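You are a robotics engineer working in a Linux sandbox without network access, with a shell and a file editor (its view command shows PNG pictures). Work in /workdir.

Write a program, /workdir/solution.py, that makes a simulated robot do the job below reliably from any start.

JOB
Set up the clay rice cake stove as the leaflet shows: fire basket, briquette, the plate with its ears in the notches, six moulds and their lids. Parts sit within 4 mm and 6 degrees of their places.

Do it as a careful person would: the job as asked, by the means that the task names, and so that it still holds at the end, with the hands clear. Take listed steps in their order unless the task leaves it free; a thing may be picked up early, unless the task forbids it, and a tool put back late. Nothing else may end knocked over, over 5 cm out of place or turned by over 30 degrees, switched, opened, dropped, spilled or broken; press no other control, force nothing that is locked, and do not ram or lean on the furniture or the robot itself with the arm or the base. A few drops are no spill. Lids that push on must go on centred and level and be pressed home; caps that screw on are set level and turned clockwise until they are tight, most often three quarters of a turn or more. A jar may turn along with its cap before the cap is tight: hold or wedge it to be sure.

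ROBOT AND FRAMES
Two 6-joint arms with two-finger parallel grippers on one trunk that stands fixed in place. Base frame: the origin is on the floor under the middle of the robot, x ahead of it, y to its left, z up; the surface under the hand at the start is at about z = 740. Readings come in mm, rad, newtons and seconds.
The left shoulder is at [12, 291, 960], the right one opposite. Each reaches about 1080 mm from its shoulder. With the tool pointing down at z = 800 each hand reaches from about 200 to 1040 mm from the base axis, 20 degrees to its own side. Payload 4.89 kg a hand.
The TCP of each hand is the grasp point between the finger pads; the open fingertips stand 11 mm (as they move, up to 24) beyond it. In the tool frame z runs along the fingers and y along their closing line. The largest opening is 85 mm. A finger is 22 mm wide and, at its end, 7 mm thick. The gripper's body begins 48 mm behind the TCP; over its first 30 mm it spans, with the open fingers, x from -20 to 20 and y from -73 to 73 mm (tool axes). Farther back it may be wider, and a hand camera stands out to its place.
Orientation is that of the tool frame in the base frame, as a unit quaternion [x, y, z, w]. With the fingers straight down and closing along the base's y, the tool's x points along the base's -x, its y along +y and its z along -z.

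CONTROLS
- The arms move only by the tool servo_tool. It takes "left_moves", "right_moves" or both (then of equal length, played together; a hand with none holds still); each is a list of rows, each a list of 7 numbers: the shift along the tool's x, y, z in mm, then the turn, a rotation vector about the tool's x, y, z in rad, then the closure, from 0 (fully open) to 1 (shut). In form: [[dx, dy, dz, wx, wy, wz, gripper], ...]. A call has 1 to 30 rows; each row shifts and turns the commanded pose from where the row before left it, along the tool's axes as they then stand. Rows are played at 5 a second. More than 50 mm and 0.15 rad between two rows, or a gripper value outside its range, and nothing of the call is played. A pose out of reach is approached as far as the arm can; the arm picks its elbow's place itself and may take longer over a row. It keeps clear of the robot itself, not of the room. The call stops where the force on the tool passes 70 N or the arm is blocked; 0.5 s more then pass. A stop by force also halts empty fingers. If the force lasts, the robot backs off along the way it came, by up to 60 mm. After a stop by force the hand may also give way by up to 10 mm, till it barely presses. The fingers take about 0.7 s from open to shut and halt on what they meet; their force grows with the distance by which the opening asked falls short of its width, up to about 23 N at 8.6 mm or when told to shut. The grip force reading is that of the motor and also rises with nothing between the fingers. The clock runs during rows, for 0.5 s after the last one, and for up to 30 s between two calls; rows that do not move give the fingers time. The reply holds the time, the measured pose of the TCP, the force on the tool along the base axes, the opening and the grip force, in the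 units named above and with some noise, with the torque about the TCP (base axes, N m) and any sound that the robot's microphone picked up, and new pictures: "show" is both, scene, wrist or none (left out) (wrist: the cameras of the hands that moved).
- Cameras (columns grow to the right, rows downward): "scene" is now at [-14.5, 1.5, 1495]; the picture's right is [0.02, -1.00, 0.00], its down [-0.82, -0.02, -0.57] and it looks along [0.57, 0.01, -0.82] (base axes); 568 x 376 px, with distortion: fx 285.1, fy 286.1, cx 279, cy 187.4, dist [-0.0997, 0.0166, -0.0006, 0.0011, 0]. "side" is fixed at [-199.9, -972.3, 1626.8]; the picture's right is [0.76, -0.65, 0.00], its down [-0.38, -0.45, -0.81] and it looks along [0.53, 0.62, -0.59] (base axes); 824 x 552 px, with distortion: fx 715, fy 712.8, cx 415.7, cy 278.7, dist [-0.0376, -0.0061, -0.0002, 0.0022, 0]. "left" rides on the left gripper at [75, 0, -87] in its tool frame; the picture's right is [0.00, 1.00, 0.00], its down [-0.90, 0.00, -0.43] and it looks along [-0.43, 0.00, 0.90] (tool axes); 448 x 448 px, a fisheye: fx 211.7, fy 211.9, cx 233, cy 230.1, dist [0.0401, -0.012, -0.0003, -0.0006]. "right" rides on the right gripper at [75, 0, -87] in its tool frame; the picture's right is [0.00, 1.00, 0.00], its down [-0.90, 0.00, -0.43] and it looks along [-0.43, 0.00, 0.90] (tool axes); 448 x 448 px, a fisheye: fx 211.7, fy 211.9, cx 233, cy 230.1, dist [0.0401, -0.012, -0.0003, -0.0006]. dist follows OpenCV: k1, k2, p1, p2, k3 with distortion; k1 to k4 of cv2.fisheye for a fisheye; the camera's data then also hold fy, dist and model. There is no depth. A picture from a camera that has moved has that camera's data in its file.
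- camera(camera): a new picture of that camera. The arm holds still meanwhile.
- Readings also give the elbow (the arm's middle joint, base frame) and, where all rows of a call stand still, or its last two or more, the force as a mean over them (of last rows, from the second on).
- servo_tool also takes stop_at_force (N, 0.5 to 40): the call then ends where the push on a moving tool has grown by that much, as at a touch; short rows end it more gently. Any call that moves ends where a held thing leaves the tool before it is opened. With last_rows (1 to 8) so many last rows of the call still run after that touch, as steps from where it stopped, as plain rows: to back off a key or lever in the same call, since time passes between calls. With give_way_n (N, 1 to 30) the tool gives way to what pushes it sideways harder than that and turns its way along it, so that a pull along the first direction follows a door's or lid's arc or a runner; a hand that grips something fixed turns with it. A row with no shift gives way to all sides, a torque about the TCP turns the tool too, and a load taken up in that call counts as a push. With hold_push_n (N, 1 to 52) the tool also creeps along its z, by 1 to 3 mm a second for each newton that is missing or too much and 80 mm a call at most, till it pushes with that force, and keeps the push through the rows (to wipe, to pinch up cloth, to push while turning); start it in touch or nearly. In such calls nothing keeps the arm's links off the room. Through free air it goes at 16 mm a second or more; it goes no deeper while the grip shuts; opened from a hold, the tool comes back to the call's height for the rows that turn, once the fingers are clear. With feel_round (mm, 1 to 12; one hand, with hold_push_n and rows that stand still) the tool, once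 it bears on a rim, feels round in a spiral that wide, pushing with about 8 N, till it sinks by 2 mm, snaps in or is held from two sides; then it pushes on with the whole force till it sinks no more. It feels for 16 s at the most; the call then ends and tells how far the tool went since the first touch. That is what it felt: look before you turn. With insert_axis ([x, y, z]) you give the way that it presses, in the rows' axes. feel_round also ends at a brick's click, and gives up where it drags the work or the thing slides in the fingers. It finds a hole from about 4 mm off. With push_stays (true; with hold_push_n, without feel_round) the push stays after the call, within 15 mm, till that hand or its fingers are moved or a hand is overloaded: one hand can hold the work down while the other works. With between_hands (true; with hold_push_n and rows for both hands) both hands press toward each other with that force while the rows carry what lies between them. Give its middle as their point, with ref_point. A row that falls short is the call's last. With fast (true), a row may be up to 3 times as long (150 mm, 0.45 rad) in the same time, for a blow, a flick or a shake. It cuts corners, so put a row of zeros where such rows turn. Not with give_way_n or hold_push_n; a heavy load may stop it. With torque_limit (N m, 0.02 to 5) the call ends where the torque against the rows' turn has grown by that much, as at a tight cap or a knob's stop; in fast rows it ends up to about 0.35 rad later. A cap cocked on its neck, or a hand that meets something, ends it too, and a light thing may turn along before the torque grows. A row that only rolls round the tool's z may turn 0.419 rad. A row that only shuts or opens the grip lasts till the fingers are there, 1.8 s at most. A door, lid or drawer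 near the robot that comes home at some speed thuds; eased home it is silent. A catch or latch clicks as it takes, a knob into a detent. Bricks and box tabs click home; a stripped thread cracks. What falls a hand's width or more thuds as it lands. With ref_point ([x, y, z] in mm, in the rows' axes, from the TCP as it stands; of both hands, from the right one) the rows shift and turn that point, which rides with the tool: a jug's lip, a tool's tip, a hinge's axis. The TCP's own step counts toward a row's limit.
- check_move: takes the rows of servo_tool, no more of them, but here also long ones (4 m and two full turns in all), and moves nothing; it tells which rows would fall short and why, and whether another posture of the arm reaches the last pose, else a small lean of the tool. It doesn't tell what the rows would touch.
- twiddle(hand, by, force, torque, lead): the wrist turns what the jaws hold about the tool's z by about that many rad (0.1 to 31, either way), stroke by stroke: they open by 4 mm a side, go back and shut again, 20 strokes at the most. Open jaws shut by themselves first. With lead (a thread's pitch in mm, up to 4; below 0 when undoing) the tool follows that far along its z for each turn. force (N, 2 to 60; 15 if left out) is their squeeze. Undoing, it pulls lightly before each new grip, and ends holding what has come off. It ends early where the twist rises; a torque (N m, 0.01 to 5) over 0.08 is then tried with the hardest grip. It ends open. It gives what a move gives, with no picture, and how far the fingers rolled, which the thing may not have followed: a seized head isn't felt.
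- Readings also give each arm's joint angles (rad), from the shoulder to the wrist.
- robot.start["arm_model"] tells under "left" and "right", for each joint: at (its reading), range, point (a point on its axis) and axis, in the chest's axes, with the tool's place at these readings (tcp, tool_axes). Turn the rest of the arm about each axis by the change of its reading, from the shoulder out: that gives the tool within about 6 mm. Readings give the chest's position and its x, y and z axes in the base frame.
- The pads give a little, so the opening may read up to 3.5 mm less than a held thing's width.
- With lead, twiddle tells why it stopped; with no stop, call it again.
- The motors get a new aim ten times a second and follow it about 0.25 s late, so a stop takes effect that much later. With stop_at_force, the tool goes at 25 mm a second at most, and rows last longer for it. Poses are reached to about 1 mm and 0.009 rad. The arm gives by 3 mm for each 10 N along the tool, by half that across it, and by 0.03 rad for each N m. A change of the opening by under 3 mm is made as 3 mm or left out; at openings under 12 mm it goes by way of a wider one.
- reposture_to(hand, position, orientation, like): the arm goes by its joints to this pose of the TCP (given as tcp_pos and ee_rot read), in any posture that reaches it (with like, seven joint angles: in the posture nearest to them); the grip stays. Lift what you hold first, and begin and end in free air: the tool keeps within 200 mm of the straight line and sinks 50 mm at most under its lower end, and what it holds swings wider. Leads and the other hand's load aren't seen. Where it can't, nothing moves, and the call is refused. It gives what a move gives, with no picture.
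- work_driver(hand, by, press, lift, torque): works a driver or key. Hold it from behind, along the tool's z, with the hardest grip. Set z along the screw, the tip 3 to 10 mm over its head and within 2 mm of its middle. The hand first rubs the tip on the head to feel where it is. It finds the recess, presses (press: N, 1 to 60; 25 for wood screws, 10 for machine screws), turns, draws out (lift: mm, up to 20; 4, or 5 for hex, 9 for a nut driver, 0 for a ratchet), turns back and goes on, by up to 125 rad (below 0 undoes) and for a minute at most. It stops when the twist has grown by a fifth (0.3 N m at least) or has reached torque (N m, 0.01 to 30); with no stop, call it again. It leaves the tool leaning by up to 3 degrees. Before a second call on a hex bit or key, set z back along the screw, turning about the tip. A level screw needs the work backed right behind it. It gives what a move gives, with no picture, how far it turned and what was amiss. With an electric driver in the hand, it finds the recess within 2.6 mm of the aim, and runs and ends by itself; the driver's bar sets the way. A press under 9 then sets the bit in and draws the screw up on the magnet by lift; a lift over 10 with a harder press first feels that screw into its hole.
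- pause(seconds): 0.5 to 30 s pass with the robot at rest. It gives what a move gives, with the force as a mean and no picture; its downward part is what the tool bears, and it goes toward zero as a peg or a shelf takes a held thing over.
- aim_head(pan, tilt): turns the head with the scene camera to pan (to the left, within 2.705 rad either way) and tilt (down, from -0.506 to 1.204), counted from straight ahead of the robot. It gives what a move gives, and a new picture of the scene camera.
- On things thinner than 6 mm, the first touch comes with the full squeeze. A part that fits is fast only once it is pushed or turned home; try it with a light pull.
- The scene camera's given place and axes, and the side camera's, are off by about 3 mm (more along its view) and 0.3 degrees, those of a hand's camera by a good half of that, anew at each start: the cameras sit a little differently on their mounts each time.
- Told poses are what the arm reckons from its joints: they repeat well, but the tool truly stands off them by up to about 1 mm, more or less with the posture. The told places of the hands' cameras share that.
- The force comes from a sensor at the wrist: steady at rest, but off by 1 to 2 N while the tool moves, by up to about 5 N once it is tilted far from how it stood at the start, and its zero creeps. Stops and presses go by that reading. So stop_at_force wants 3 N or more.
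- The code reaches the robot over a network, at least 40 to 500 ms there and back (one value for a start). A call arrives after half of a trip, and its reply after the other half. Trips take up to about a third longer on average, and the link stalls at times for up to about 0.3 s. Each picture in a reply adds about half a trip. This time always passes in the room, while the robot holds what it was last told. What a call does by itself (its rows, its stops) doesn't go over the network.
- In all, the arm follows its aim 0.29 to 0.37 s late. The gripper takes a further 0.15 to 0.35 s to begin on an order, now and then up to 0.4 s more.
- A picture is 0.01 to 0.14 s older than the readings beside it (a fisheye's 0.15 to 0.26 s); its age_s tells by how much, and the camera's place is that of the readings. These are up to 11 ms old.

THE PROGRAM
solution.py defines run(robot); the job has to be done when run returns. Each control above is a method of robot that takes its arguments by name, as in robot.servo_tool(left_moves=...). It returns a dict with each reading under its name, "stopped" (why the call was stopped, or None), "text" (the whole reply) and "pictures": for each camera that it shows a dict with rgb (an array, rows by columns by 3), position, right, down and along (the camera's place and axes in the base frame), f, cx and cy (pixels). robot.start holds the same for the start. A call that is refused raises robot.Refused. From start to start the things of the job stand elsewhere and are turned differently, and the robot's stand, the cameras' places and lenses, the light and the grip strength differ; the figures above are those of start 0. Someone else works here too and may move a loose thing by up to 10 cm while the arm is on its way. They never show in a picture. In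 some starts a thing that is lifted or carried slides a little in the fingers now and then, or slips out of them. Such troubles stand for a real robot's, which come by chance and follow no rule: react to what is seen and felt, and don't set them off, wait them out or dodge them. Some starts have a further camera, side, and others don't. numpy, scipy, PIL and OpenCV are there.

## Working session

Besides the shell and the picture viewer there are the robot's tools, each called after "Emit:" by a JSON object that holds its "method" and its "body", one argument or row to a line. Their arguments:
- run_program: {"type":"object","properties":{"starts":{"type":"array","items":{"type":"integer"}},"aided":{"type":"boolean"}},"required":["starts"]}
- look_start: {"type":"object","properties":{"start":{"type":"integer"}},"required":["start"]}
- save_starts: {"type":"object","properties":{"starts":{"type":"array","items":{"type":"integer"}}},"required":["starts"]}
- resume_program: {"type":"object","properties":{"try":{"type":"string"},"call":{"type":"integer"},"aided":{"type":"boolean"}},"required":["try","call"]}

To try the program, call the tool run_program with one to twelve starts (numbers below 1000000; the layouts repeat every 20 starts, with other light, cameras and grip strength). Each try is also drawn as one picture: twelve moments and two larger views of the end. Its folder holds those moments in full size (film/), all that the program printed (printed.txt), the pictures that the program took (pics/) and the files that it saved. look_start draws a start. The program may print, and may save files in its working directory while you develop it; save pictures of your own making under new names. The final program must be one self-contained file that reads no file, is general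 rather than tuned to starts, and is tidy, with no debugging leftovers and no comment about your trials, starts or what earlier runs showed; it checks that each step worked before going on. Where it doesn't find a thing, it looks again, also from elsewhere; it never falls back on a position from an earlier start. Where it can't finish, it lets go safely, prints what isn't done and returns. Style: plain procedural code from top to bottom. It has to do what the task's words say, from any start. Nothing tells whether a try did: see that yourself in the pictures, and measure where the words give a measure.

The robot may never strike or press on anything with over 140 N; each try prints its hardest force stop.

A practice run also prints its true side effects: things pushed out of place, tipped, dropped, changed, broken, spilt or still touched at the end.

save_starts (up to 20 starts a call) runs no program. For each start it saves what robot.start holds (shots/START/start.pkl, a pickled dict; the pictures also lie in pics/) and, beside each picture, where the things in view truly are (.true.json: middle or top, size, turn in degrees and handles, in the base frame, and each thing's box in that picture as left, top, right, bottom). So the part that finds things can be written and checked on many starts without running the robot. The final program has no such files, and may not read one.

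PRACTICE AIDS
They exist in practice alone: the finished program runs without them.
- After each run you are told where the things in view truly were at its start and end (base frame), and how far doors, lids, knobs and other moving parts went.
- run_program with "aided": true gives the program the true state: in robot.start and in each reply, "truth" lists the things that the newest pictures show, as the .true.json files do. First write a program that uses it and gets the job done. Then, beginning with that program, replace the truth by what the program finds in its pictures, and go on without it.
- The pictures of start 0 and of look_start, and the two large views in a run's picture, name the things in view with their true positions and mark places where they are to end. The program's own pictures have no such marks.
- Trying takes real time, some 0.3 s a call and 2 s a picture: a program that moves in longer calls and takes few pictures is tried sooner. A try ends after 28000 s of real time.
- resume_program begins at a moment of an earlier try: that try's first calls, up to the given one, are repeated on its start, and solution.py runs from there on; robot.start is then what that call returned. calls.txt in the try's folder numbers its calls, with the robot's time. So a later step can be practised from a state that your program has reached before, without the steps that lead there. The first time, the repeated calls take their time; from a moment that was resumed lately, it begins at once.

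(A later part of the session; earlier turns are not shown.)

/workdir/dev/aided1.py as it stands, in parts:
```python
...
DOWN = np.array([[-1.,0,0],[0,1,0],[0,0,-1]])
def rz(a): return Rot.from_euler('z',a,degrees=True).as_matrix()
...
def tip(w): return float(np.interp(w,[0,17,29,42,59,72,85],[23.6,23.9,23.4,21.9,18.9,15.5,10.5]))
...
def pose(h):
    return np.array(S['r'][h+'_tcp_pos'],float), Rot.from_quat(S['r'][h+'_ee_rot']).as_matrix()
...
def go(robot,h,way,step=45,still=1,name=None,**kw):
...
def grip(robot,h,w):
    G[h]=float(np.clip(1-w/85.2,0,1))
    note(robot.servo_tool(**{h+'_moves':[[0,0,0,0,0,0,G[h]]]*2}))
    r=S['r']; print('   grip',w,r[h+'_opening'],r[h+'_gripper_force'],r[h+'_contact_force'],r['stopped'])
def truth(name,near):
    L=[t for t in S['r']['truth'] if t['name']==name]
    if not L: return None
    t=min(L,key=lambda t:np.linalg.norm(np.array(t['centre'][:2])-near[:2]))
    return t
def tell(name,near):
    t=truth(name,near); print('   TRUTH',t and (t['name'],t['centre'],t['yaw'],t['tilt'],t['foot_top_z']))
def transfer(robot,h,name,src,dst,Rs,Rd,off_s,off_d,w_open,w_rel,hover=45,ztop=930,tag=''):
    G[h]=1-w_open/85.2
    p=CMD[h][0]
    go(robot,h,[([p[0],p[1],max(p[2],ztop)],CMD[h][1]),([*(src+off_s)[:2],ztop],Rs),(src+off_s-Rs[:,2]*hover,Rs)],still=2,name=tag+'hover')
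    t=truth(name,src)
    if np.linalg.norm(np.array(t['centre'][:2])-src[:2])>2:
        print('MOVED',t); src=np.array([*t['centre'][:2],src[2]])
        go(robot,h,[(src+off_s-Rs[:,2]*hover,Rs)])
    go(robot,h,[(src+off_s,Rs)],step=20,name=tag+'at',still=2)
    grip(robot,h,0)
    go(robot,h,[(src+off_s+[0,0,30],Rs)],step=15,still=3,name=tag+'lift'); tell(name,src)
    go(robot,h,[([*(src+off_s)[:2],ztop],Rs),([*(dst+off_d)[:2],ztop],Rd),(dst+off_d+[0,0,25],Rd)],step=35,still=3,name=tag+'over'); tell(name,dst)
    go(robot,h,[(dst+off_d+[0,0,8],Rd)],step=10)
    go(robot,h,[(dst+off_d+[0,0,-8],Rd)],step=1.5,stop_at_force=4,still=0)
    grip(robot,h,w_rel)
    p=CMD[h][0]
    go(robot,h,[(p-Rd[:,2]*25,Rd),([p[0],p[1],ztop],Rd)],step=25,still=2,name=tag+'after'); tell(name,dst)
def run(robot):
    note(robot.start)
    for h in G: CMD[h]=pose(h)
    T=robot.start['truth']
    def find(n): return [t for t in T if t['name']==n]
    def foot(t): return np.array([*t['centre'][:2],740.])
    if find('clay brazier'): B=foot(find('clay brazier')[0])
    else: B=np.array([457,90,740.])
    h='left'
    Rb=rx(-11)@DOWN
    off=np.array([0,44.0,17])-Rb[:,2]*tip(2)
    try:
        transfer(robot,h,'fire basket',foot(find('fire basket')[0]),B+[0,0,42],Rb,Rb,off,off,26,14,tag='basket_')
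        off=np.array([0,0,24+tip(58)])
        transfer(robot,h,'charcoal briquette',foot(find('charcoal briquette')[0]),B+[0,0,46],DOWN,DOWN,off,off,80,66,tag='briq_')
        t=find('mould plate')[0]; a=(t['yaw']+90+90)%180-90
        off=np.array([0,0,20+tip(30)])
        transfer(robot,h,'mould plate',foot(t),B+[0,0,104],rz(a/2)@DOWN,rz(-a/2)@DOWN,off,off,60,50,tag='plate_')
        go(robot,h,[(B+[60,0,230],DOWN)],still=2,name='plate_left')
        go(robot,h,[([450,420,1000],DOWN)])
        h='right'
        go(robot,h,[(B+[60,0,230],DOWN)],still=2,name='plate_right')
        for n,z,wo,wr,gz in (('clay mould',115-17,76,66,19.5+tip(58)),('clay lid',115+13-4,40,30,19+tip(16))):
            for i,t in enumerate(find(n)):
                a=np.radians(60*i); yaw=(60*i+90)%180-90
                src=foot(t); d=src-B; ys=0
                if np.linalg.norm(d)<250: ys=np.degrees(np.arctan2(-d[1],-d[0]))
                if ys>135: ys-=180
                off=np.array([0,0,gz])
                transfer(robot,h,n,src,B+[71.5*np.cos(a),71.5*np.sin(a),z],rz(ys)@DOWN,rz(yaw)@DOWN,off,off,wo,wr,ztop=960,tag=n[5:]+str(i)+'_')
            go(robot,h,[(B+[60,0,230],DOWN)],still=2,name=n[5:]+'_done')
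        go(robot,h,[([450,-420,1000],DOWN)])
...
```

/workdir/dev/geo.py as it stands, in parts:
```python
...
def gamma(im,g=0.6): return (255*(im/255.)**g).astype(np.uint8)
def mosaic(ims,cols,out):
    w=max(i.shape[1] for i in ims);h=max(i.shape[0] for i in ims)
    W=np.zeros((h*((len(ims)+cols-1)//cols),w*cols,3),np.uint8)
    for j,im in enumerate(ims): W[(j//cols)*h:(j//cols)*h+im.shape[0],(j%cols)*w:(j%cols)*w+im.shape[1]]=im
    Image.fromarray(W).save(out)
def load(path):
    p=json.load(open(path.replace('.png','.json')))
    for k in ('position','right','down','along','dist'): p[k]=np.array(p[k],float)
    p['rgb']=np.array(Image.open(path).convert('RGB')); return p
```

```bash
cd /workdir; head -75 runs/005_start0/printed.txt | cut -c1-210
```

```text
   4.4 left [378.  299.1 824.4] err [-0.8 -0.9  0. ] [-0.1  0.1 -0.2] op 26.4 0.1 F [-0.1, -0.8, 0.6] [0.13, -0.02, 0.02]  []
   6.4 left [378.  290.5 780.2] err [-0.3 -0.  -0.2] [-0.1  0.1 -0.2] op 26.4 0.1 F [0.4, -0.3, 0.5] [0.06, 0.05, -0.01]  []
   grip 0 5.6 22.2 [0.1, -1.1, 1.4] None
  10.3 left [378.  290.5 810.2] err [-0.2 -0.2  0.1] [-0.   0.1 -0.2] op 5.6 22.1 F [0.0, -0.1, -2.2] [0.14, 0.0, -0.01]  []
   TRUTH ('fire basket', [379.0, 243.0, 785.0], -102.0, 3, [765.0, 805.0])
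  14.9 left [557.   88.5 847.2] err [ 0.  -0.   0.4] [ 0.1  0.1 -0.2] op 5.6 22.3 F [0.3, -0.7, -2.2] [0.23, 0.05, 0.01]  []
   TRUTH ('fire basket', [558.0, 41.0, 822.0], -102.0, 3, [802.0, 842.0])
  16.6 left [557.   88.5 830.2] err [-0.1  0.2 -0. ] [ 0.1  0.1 -0.2] op 5.6 22.1 F [0.2, -0.6, -1.9] [0.21, 0.0, 0.02]  []
  18.6 left [557.   88.5 814.2] err [ 0.5  0.2 12.1] [-0.3 -0.  -0.2] op 5.6 22.2 F [0.2, -0.1, -0.7] [0.11, 0.01, 0.02] stopped in row 6 (left hand): the force on the tool changed by as much as was asked; the 
   grip 14 14.0 0.0 [0.3, -0.4, 0.7] None
  22.3 left [557.5  88.7 930. ] err [-0.8 -0.4 -0.4] [0.2 0.  0.2] op 14.0 0.2 F [0.4, -0.7, 0.4] [0.08, 0.05, -0.01]  []
   TRUTH ('fire basket', [558.0, 41.0, 801.0], -102.0, 0, [784.0, 818.0])
  26.3 left [383.   62.  828.1] err [-0.1 -1.3 -0.7] [0.2 0.2 0.3] op 79.6 0.1 F [0.1, 0.0, 0.0] [0.01, 0.02, 0.02]  []
  28.3 left [383.   62.  783.1] err [ 0.  -1.1 -0.1] [0.2 0.2 0.3] op 79.6 0.0 F [-0.1, -0.4, 0.0] [0.05, -0.02, 0.01]  []
   grip 0 58.0 22.7 [-0.9, -0.1, 2.8] None
  32.6 left [383.   62.  813.1] err [-0.5 -0.9 -0.7] [0.3 0.2 0.3] op 58.0 22.3 F [0.2, 0.0, -1.2] [0.01, 0.02, -0.01]  []
   TRUTH ('charcoal briquette', [382.0, 61.0, 791.0], 4.0, 0, [769.0, 813.0])
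  36.8 left [557.   40.  854.1] err [-0.3 -0.6 -1.2] [0.3 0.2 0.3] op 58.0 22.9 F [0.3, -0.2, -1.2] [0.03, 0.04, 0.01]  []
   TRUTH ('charcoal briquette', [557.0, 39.0, 832.0], 4.0, 0, [810.0, 854.0])
  38.4 left [557.   40.  837.1] err [-0.5 -0.5 -0.6] [0.3 0.2 0.3] op 58.0 22.8 F [0.0, -0.3, -0.6] [0.05, -0.02, 0.01]  []
  40.3 left [557.   40.  821.1] err [-0.4 -0.7 10. ] [0.3 0.2 0.3] op 58.0 22.7 F [0.2, 0.2, 1.0] [-0.02, 0.04, 0.02] stopped in row 6 (left hand): the force on the tool changed by as much as was asked; the com
   grip 66 66.0 0.1 [0.0, 0.2, 0.5] None
  44.1 left [556.6  39.3 930. ] err [-0.5  0.4 -0.3] [-0.2 -0.3 -0.2] op 66.0 0.1 F [0.0, 0.0, -0.3] [0.01, -0.01, 0.0]  []
   TRUTH ('charcoal briquette', [557.0, 39.0, 810.0], 4.0, 0, [788.0, 832.0])
  48.2 left [577.  322.  828.3] err [ 0.8  0.5 -0.7] [ 0.  -0.2 -0.3] op 60.0 0.0 F [0.2, 0.3, 0.0] [-0.03, 0.03, -0.01]  []
  50.1 left [577.  322.  783.3] err [ 0.4  0.5 -0.8] [ 0.  -0.3 -0.3] op 60.0 0.1 F [0.2, 0.1, 0.2] [-0.01, 0.02, 0.0]  []
   grip 0 30.8 22.4 [-0.6, -1.5, 1.9] None
  54.0 left [577.  322.  813.3] err [ 1.   0.4 -1.2] [-0.1 -0.2 -0.3] op 30.8 22.3 F [-0.2, 0.1, -6.3] [-0.01, -0.06, -0.01]  []
   TRUTH ('mould plate', [577.0, 322.0, 795.0], -89.0, 0, [770.0, 821.0])
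  58.4 left [557.   40.  912.3] err [0.3 0.6 0.4] [-0.  -0.2  0. ] op 30.8 23.2 F [0.4, 0.0, -5.8] [0.0, 0.03, 0.01]  []
   TRUTH ('mould plate', [557.0, 40.0, 895.0], -89.0, 0, [869.0, 922.0])
  60.0 left [557.   40.  895.3] err [ 0.3  0.8 -0.7] [-0.  -0.2  0. ] op 30.8 22.5 F [0.3, 0.0, -5.7] [0.01, 0.02, 0.02]  []
  62.5 left [557.   40.  879.3] err [0.1 0.5 6.4] [-0.  -0.2  0. ] op 30.8 23.1 F [0.2, -0.2, -5.7] [0.02, 0.0, 0.01] stopped in row 9 (left hand): the force on the tool changed by as much as was asked; the com
   grip 50 50.4 0.1 [-0.3, -0.1, 0.6] None
  66.0 left [557.1  40.5 930. ] err [-0.3  0.  -0.4] [-0.1  0.1  0. ] op 50.0 0.1 F [-0.1, -0.2, 0.0] [0.04, -0.03, 0.0]  []
   TRUTH ('mould plate', [557.0, 40.0, 868.0], -89.0, 0, [843.0, 894.0])
  67.8 left [617.  40. 970.] err [-0.2  0.6 -0.7] [-0.1  0.1  0. ] op 50.4 0.1 F [-0.3, -0.1, -0.2] [0.0, -0.08, -0.01]  []
  71.0 left [ 450.  420. 1000.] err [ 0.7  0.1 -0.7] [-0.2  0.  -0.1] op 50.0 0.0 F [0.1, -0.1, -0.3] [0.02, -0.01, 0.0]  []
  74.5 right [617.  40. 970.] err [-0.3  0.4  0.3] [-0.2  0.  -0.1] op 85.2 0.0 F [-0.2, -0.2, 0.2] [0.03, -0.04, 0.0]  []
  80.5 right [ 673.  -140.   823.6] err [0.  0.2 0.5] [ 0.2 -0.1 -0.2] op 76.4 0.1 F [0.0, -0.3, 0.9] [0.04, 0.0, -0.01]  []
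  82.5 right [ 673.  -140.   778.6] err [0.1 0.1 0.7] [ 0.2 -0.1 -0.2] op 76.4 0.1 F [0.1, 0.0, 0.5] [0.01, 0.03, 0.01]  []
   grip 0 56.0 22.5 [0.4, 0.0, 0.9] None
  87.0 right [ 673.  -140.   808.6] err [0.2 0.4 1. ] [ 0.2 -0.1 -0.2] op 56.0 22.3 F [-0.3, 0.3, -0.8] [-0.03, -0.05, -0.01]  []
   TRUTH ('clay mould', [673.0, -140.0, 785.0], -42.0, 0, [770.0, 800.0])
  93.2 right [628.5  40.  901.6] err [-0.1  0.1  1. ] [ 0.2 -0.1  0.1] op 56.0 22.2 F [-0.2, 0.1, -0.3] [-0.02, -0.03, 0.0]  []
   TRUTH ('clay mould', [628.0, 40.0, 878.0], -164.0, 0, [863.0, 894.0])
  94.8 right [628.5  40.  884.6] err [-0.2  0.1  0.9] [ 0.2 -0.1  0.1] op 56.0 23.4 F [0.0, 0.0, 0.1] [0.01, 0.0, 0.01]  []
  97.5 right [628.5  40.  868.6] err [0.3 0.2 7. ] [ 0.2 -0.1  0.1] op 56.0 22.8 F [0.0, 0.2, 0.7] [-0.01, 0.02, 0.0] stopped in row 10 (right hand): the force on the tool changed by as much as was asked; the c
   grip 66 66.0 0.1 [0.0, 0.1, 0.5] None
 101.4 right [628.8  40.2 960. ] err [-0.1  0.1  0. ] [-0.2  0.   0.1] op 66.0 0.1 F [-0.3, 0.1, -0.1] [-0.01, -0.05, 0.0]  []
   TRUTH ('clay mould', [628.0, 40.0, 851.0], -164.0, 0, [836.0, 866.0])
 105.6 right [ 650.  -242.   823.6] err [-0.6 -0.1  1.1] [-0.2  0.   0.1] op 76.0 0.0 F [-0.2, 0.1, 0.5] [0.0, -0.03, -0.01]  []
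 107.6 right [ 650.  -242.   778.6] err [-0.9 -0.1  0.6] [-0.2  0.   0.1] op 76.0 0.0 F [0.0, -0.3, 0.5] [0.05, 0.0, 0.0]  []
   grip 0 56.4 22.9 [0.2, -0.3, 0.6] None
 112.3 right [ 650.  -242.   808.6] err [-1.  -0.2  0.5] [-0.2  0.   0.1] op 56.4 22.7 F [0.1, 0.0, -0.6] [0.02, 0.03, -0.01]  []
   TRUTH ('clay mould', [650.0, -242.0, 785.0], -85.0, 0, [770.0, 800.0])
 117.3 right [592.8 101.9 901.6] err [-0.2 -0.3 -0.2] [-0.2  0.1 -0.1] op 56.4 23.2 F [-0.1, 0.0, 0.4] [0.0, 0.0, 0.01]  []
   TRUTH ('clay mould', [593.0, 103.0, 877.0], -25.0, 0, [862.0, 892.0])
 118.9 right [592.8 101.9 884.6] err [-0.2 -0.2 -0.2] [-0.2  0.1 -0.1] op 56.4 22.8 F [0.3, -0.1, -0.1] [0.02, 0.05, 0.01]  []
 121.5 right [592.8 101.9 868.6] err [0.2 0.2 6.8] [-0.2  0.1 -0.1] op 56.4 23.1 F [-0.2, 0.4, 1.1] [-0.04, -0.03, 0.01] stopped in row 9 (right hand): the force on the tool changed by as much as was asked; the
   grip 66 65.6 0.1 [-0.1, 0.0, 0.9] None
 125.2 right [593.  102.1 960. ] err [-0.5 -0.3  0.1] [-0.  -0.2 -0.1] op 65.6 0.1 F [0.2, -0.3, 0.0] [0.04, 0.04, 0.0]  []
   TRUTH ('clay mould', [594.0, 103.0, 851.0], -25.0, 0, [836.0, 866.0])
 130.5 right [ 698.  -401.   823.6] err [-0.4 -0.2 -0.4] [0.2 0.1 0. ] op 75.6 0.1 F [0.1, -0.1, 0.7] [0.01, 0.01, -0.01]  []
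 132.5 right [ 698.  -401.   778.6] err [-0.4  0.1 -0.3] [0.2 0.1 0. ] op 75.6 0.0 F [0.4, -0.5, 0.5] [0.07, 0.06, 0.0]  []
   grip 0 56.0 22.4 [0.3, -0.3, 0.7] None
 136.7 right [ 698.  -401.   808.6] err [-0.4  0.2  0.1] [0.2 0.1 0. ] op 56.0 22.7 F [0.2, 0.2, -0.7] [-0.04, 0.03, 0.0]  []
   TRUTH ('clay mould', [698.0, -401.0, 785.0], 21.0, 0, [770.0, 800.0])
 142.9 right [521.2 101.9 901.6] err [-0.5 -0.   0.1] [ 0.1 -0.1  0.3] op 56.0 22.3 F [0.3, 0.1, 0.1] [0.0, 0.05, 0.02]  []
   TRUTH ('clay mould', [521.0, 102.0, 878.0], -39.0, 0, [863.0, 893.0])
 144.6 right [521.2 101.9 884.6] err [-0.5 -0.1 -0.4] [ 0.1 -0.1  0.3] op 56.0 22.5 F [0.0, -0.1, 0.1] [0.01, 0.01, 0.0]  []
 147.3 right [521.2 101.9 868.6] err [-0.2  0.1  5.7] [ 0.1 -0.1  0.3] op 56.0 22.4 F [-0.2, -0.4, 0.9] [0.08, -0.01, 0.0] stopped in row 10 (right hand): the force on the tool changed by as much as was asked; 
   grip 66 66.4 0.1 [-0.1, 0.2, 0.6] None
 151.1 right [521. 102. 960.] err [-0.5 -0.2  0.4] [ 0.1 -0.1 -0.2] op 66.4 0.0 F [0.6, -0.3, -0.1] [0.05, 0.09, -0.01]  []
   TRUTH ('clay mould', [521.0, 102.0, 851.0], -39.0, 0, [836.0, 866.0])
```

```bash
cd /workdir; cat > dev/t3.py <<'EOF'
import sys; sys.path.insert(0,'dev')
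from geo import *
S={s[0]:s[1] for s in pickle.load(open('runs/005_start0/shots.pkl','rb'))}
names=['basket_hover','basket_lift','basket_over','basket_after','briq_lift','briq_over','briq_after','plate_lift','plate_over','plate_after','plate_left','plate_right']
mosaic([gamma(S[n]['rgb'][::-1,::-1],0.75) for n in names],4,'dev/a.png')
names=['mould1_hover','mould1_at','mould1_lift','mould1_over','mould5_over','mould_done','lid1_hover','lid1_at','lid1_lift','lid1_over','lid5_over','lid_done']
mosaic([gamma(S[n]['rgb'][::-1,::-1],0.75) for n in names],4,'dev/b.png')
EOF
python3 dev/t3.py
```

```text
(no output)
```

View /workdir/dev/a.png

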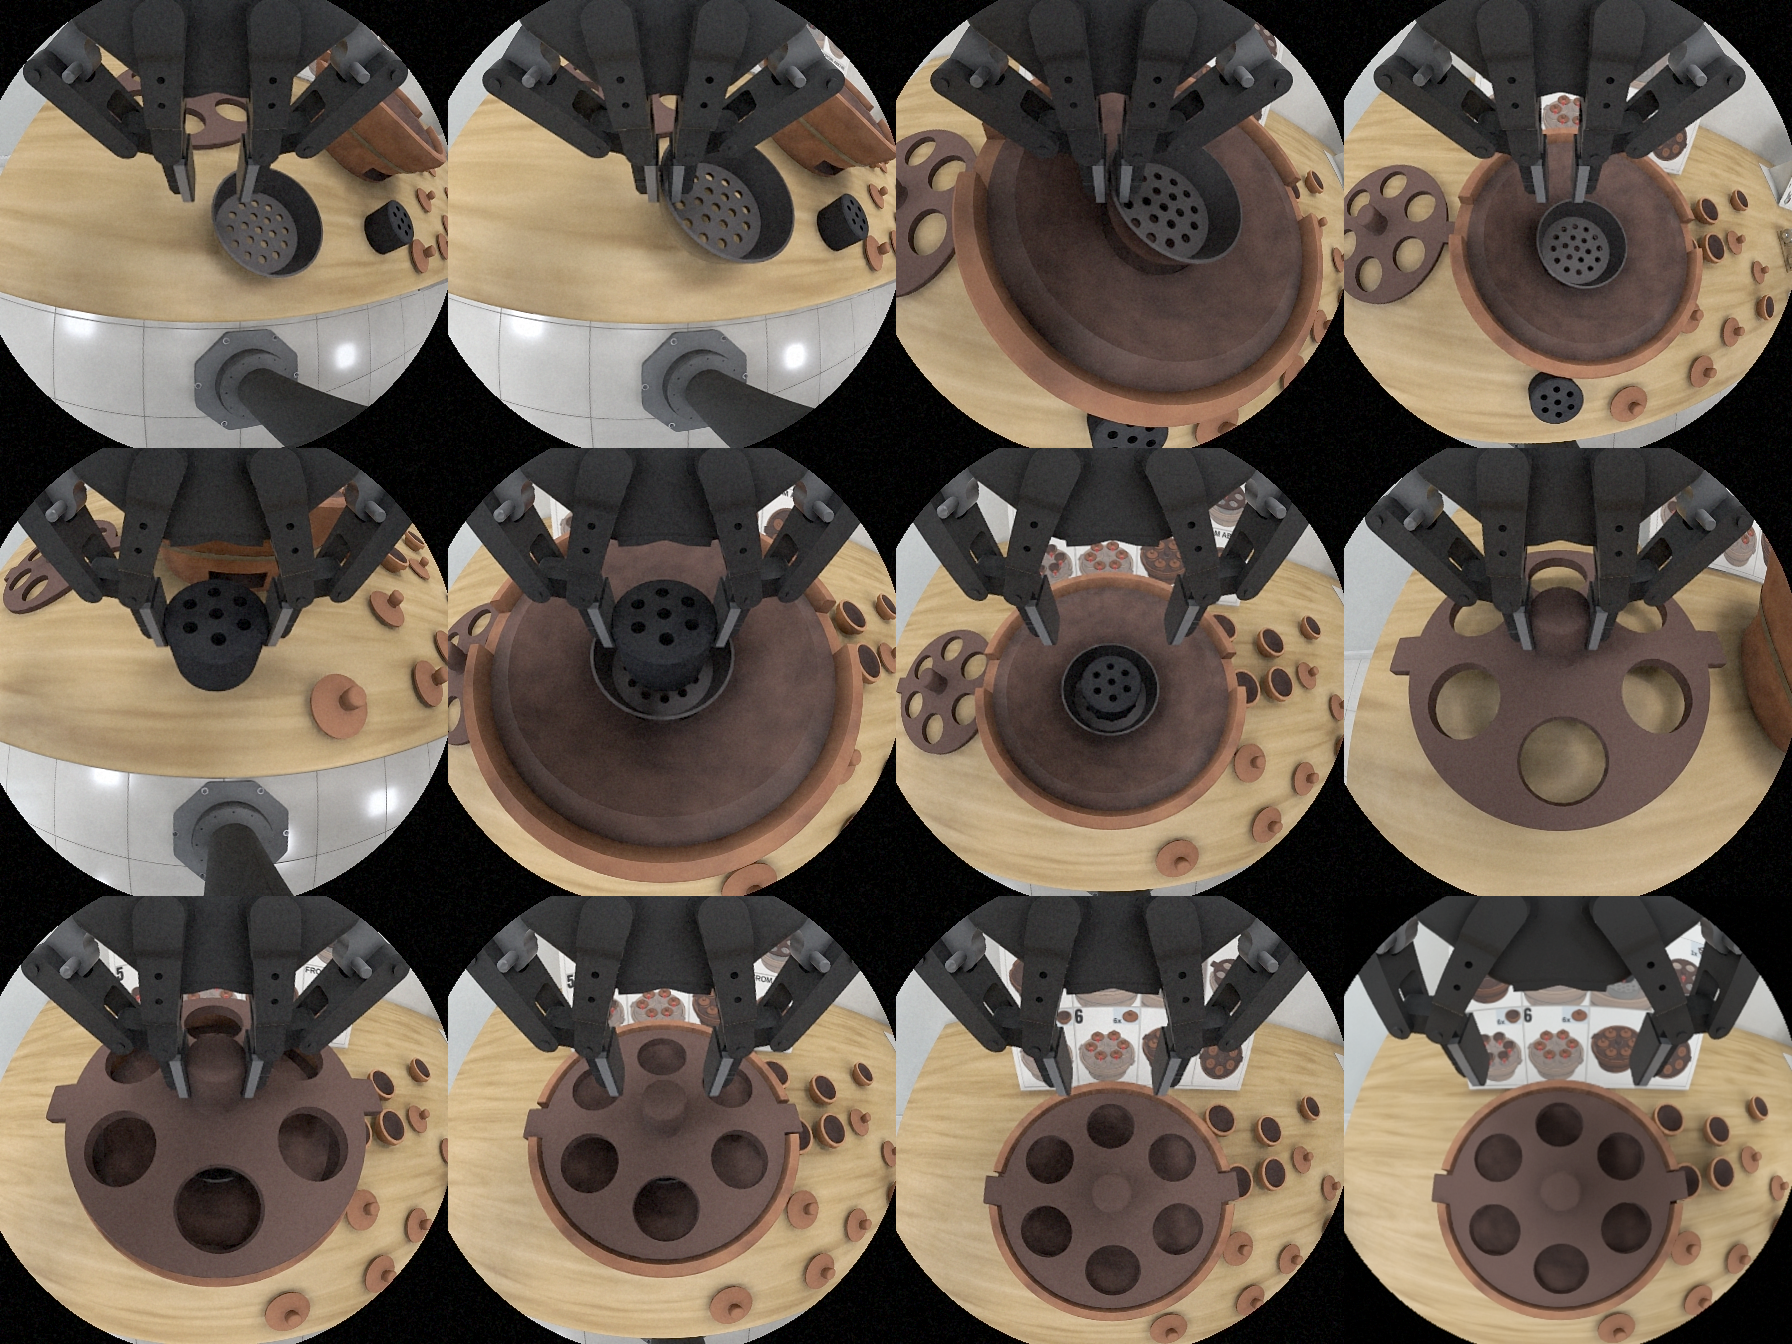

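View /workdir/dev/b.png

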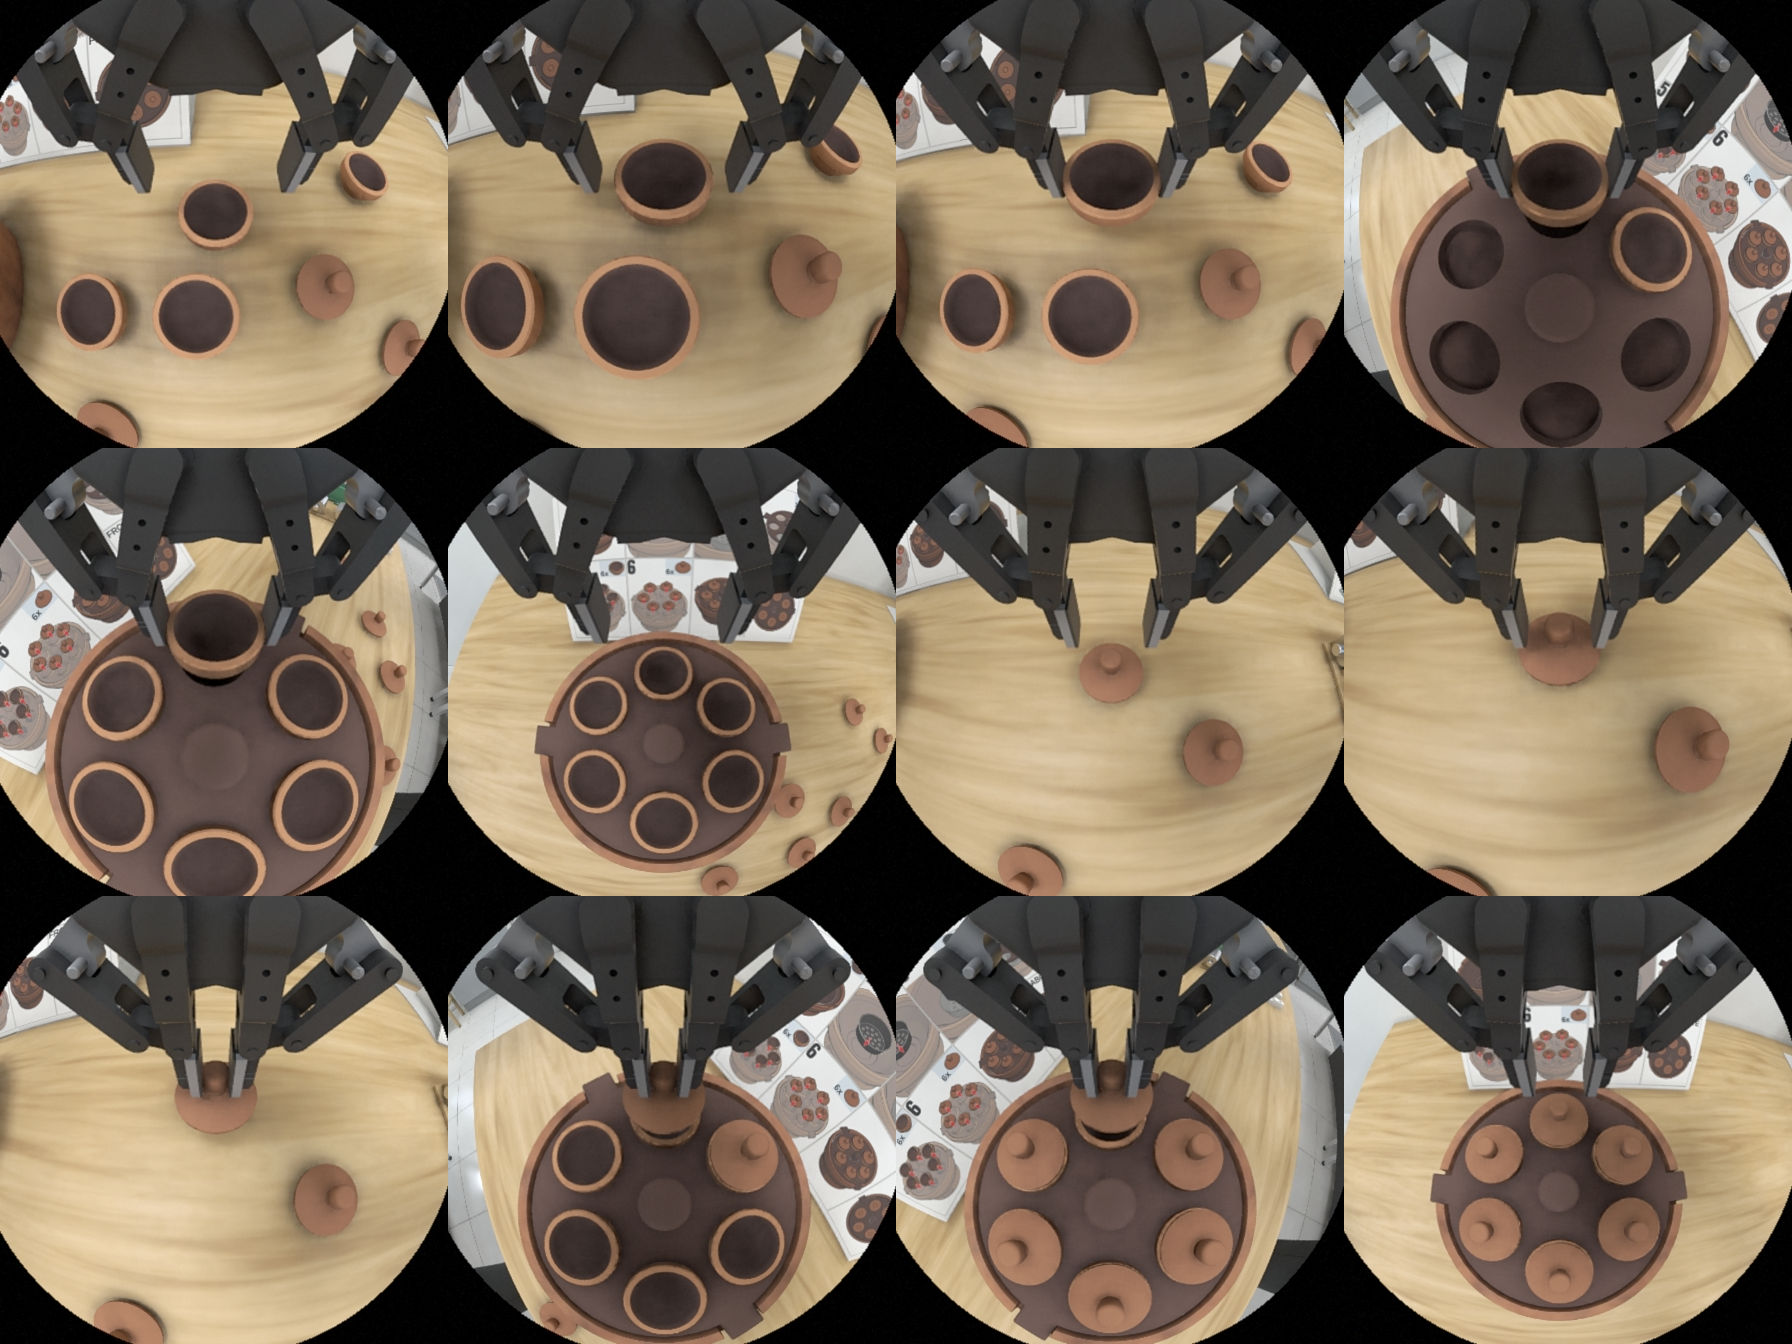

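```bash
cd /workdir; python3 - <<'EOF'
s=open('dev/aided1.py').read()
a=s.index("def transfer"); b=s.index("def run")
s=s[:a]+'''def transfer(robot,h,name,src,dst,Rs,Rd,off_s,off_d,w_open,w_rel,hover=45,ztop=930,tag=''):
  for attempt in range(3):
    G[h]=1-w_open/85.2
    p=CMD[h][0]
    go(robot,h,[([p[0],p[1],max(p[2],ztop)],CMD[h][1]),([*(src+off_s)[:2],ztop],Rs),(src+off_s-Rs[:,2]*hover,Rs)],still=2,name=tag+'hover')
    t=truth(name,src)
    if np.linalg.norm(np.array(t['centre'][:2])-src[:2])>2:
        print('MOVED',src,t); src=np.array([*t['centre'][:2],src[2]])
        go(robot,h,[(src+off_s-Rs[:,2]*hover,Rs)])
    go(robot,h,[(src+off_s,Rs)],step=20,still=0)
    grip(robot,h,0)
    w0=S['r'][h+'_opening']
    r=go(robot,h,[(src+off_s+[0,0,30],Rs)],step=15,still=2,name=tag+'lift'); tell(name,src)
    if not r['stopped']:
        r=go(robot,h,[([*(src+off_s)[:2],ztop],Rs),([*(dst+off_d)[:2],ztop],Rd),(dst+off_d+[0,0,20],Rd)],step=45,still=2,name=tag+'over'); tell(name,dst)
    if r['stopped'] or r[h+'_opening']<w0-3:
        print('LOST',r['text'])
        p=pose(h)[0]; G[h]=0
        go(robot,h,[([p[0]+30,p[1],max(p[2],ztop)],DOWN)],still=2,name=tag+'lost'); tell(name,p)
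        t=truth(name,p)
        if t['tilt']>10: return
        src=np.array([*t['centre'][:2],t['foot_top_z'][0]])
        continue
    go(robot,h,[(dst+off_d+[0,0,-6],Rd)],step=2.5,stop_at_force=4,still=0)
    grip(robot,h,w_rel)
    p=CMD[h][0]
    go(robot,h,[(p-Rd[:,2]*25,Rd),([p[0],p[1],ztop],Rd)],step=35,still=2,name=tag+'after'); tell(name,dst)
    return
'''+s[b:]
s=s.replace("""    h='left'
    Rb""","""    h='left'
    go(robot,'right',[(B+[20,-330,300],DOWN)],still=2,name='survey_right')
    go(robot,'left',[(B+[20,250,300],DOWN)],still=2,name='survey_left')
    r=robot.aim_head(pan=float(np.arctan2(B[1]-60,B[0])),tilt=0.95); shots.append(('head',r['pictures']['scene'],r['truth'],None,None,None))
    go(robot,'left',[(B+[65,0,210],DOWN)],still=2,name='brazier0')
    go(robot,'left',[(B+[0,-65,210],rz(-90)@DOWN)],still=2,name='brazier1')
    go(robot,'left',[(B+[30,0,150],DOWN)],still=2,name='brazier2')
    Rb""")
s=s.replace("B+[0,0,42]","B+[0,0,44]").replace("B+[0,0,46]","B+[0,0,48]").replace("B+[0,0,104]","B+[0,0,103]").replace("115-17,","96,").replace("115+13-4","120").replace("19.5+tip(58)","20+tip(58)")
s=s.replace("        h='right'\n","        h='right'\n        G[h]=0\n        go(robot,h,[(B+[0,65,220],rz(90)@DOWN)],still=2,name='plate_right90')\n")
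open('dev/aided1.py','w').write(s); open('solution.py','w').write(s)
EOF
```

```text
(no output)
```

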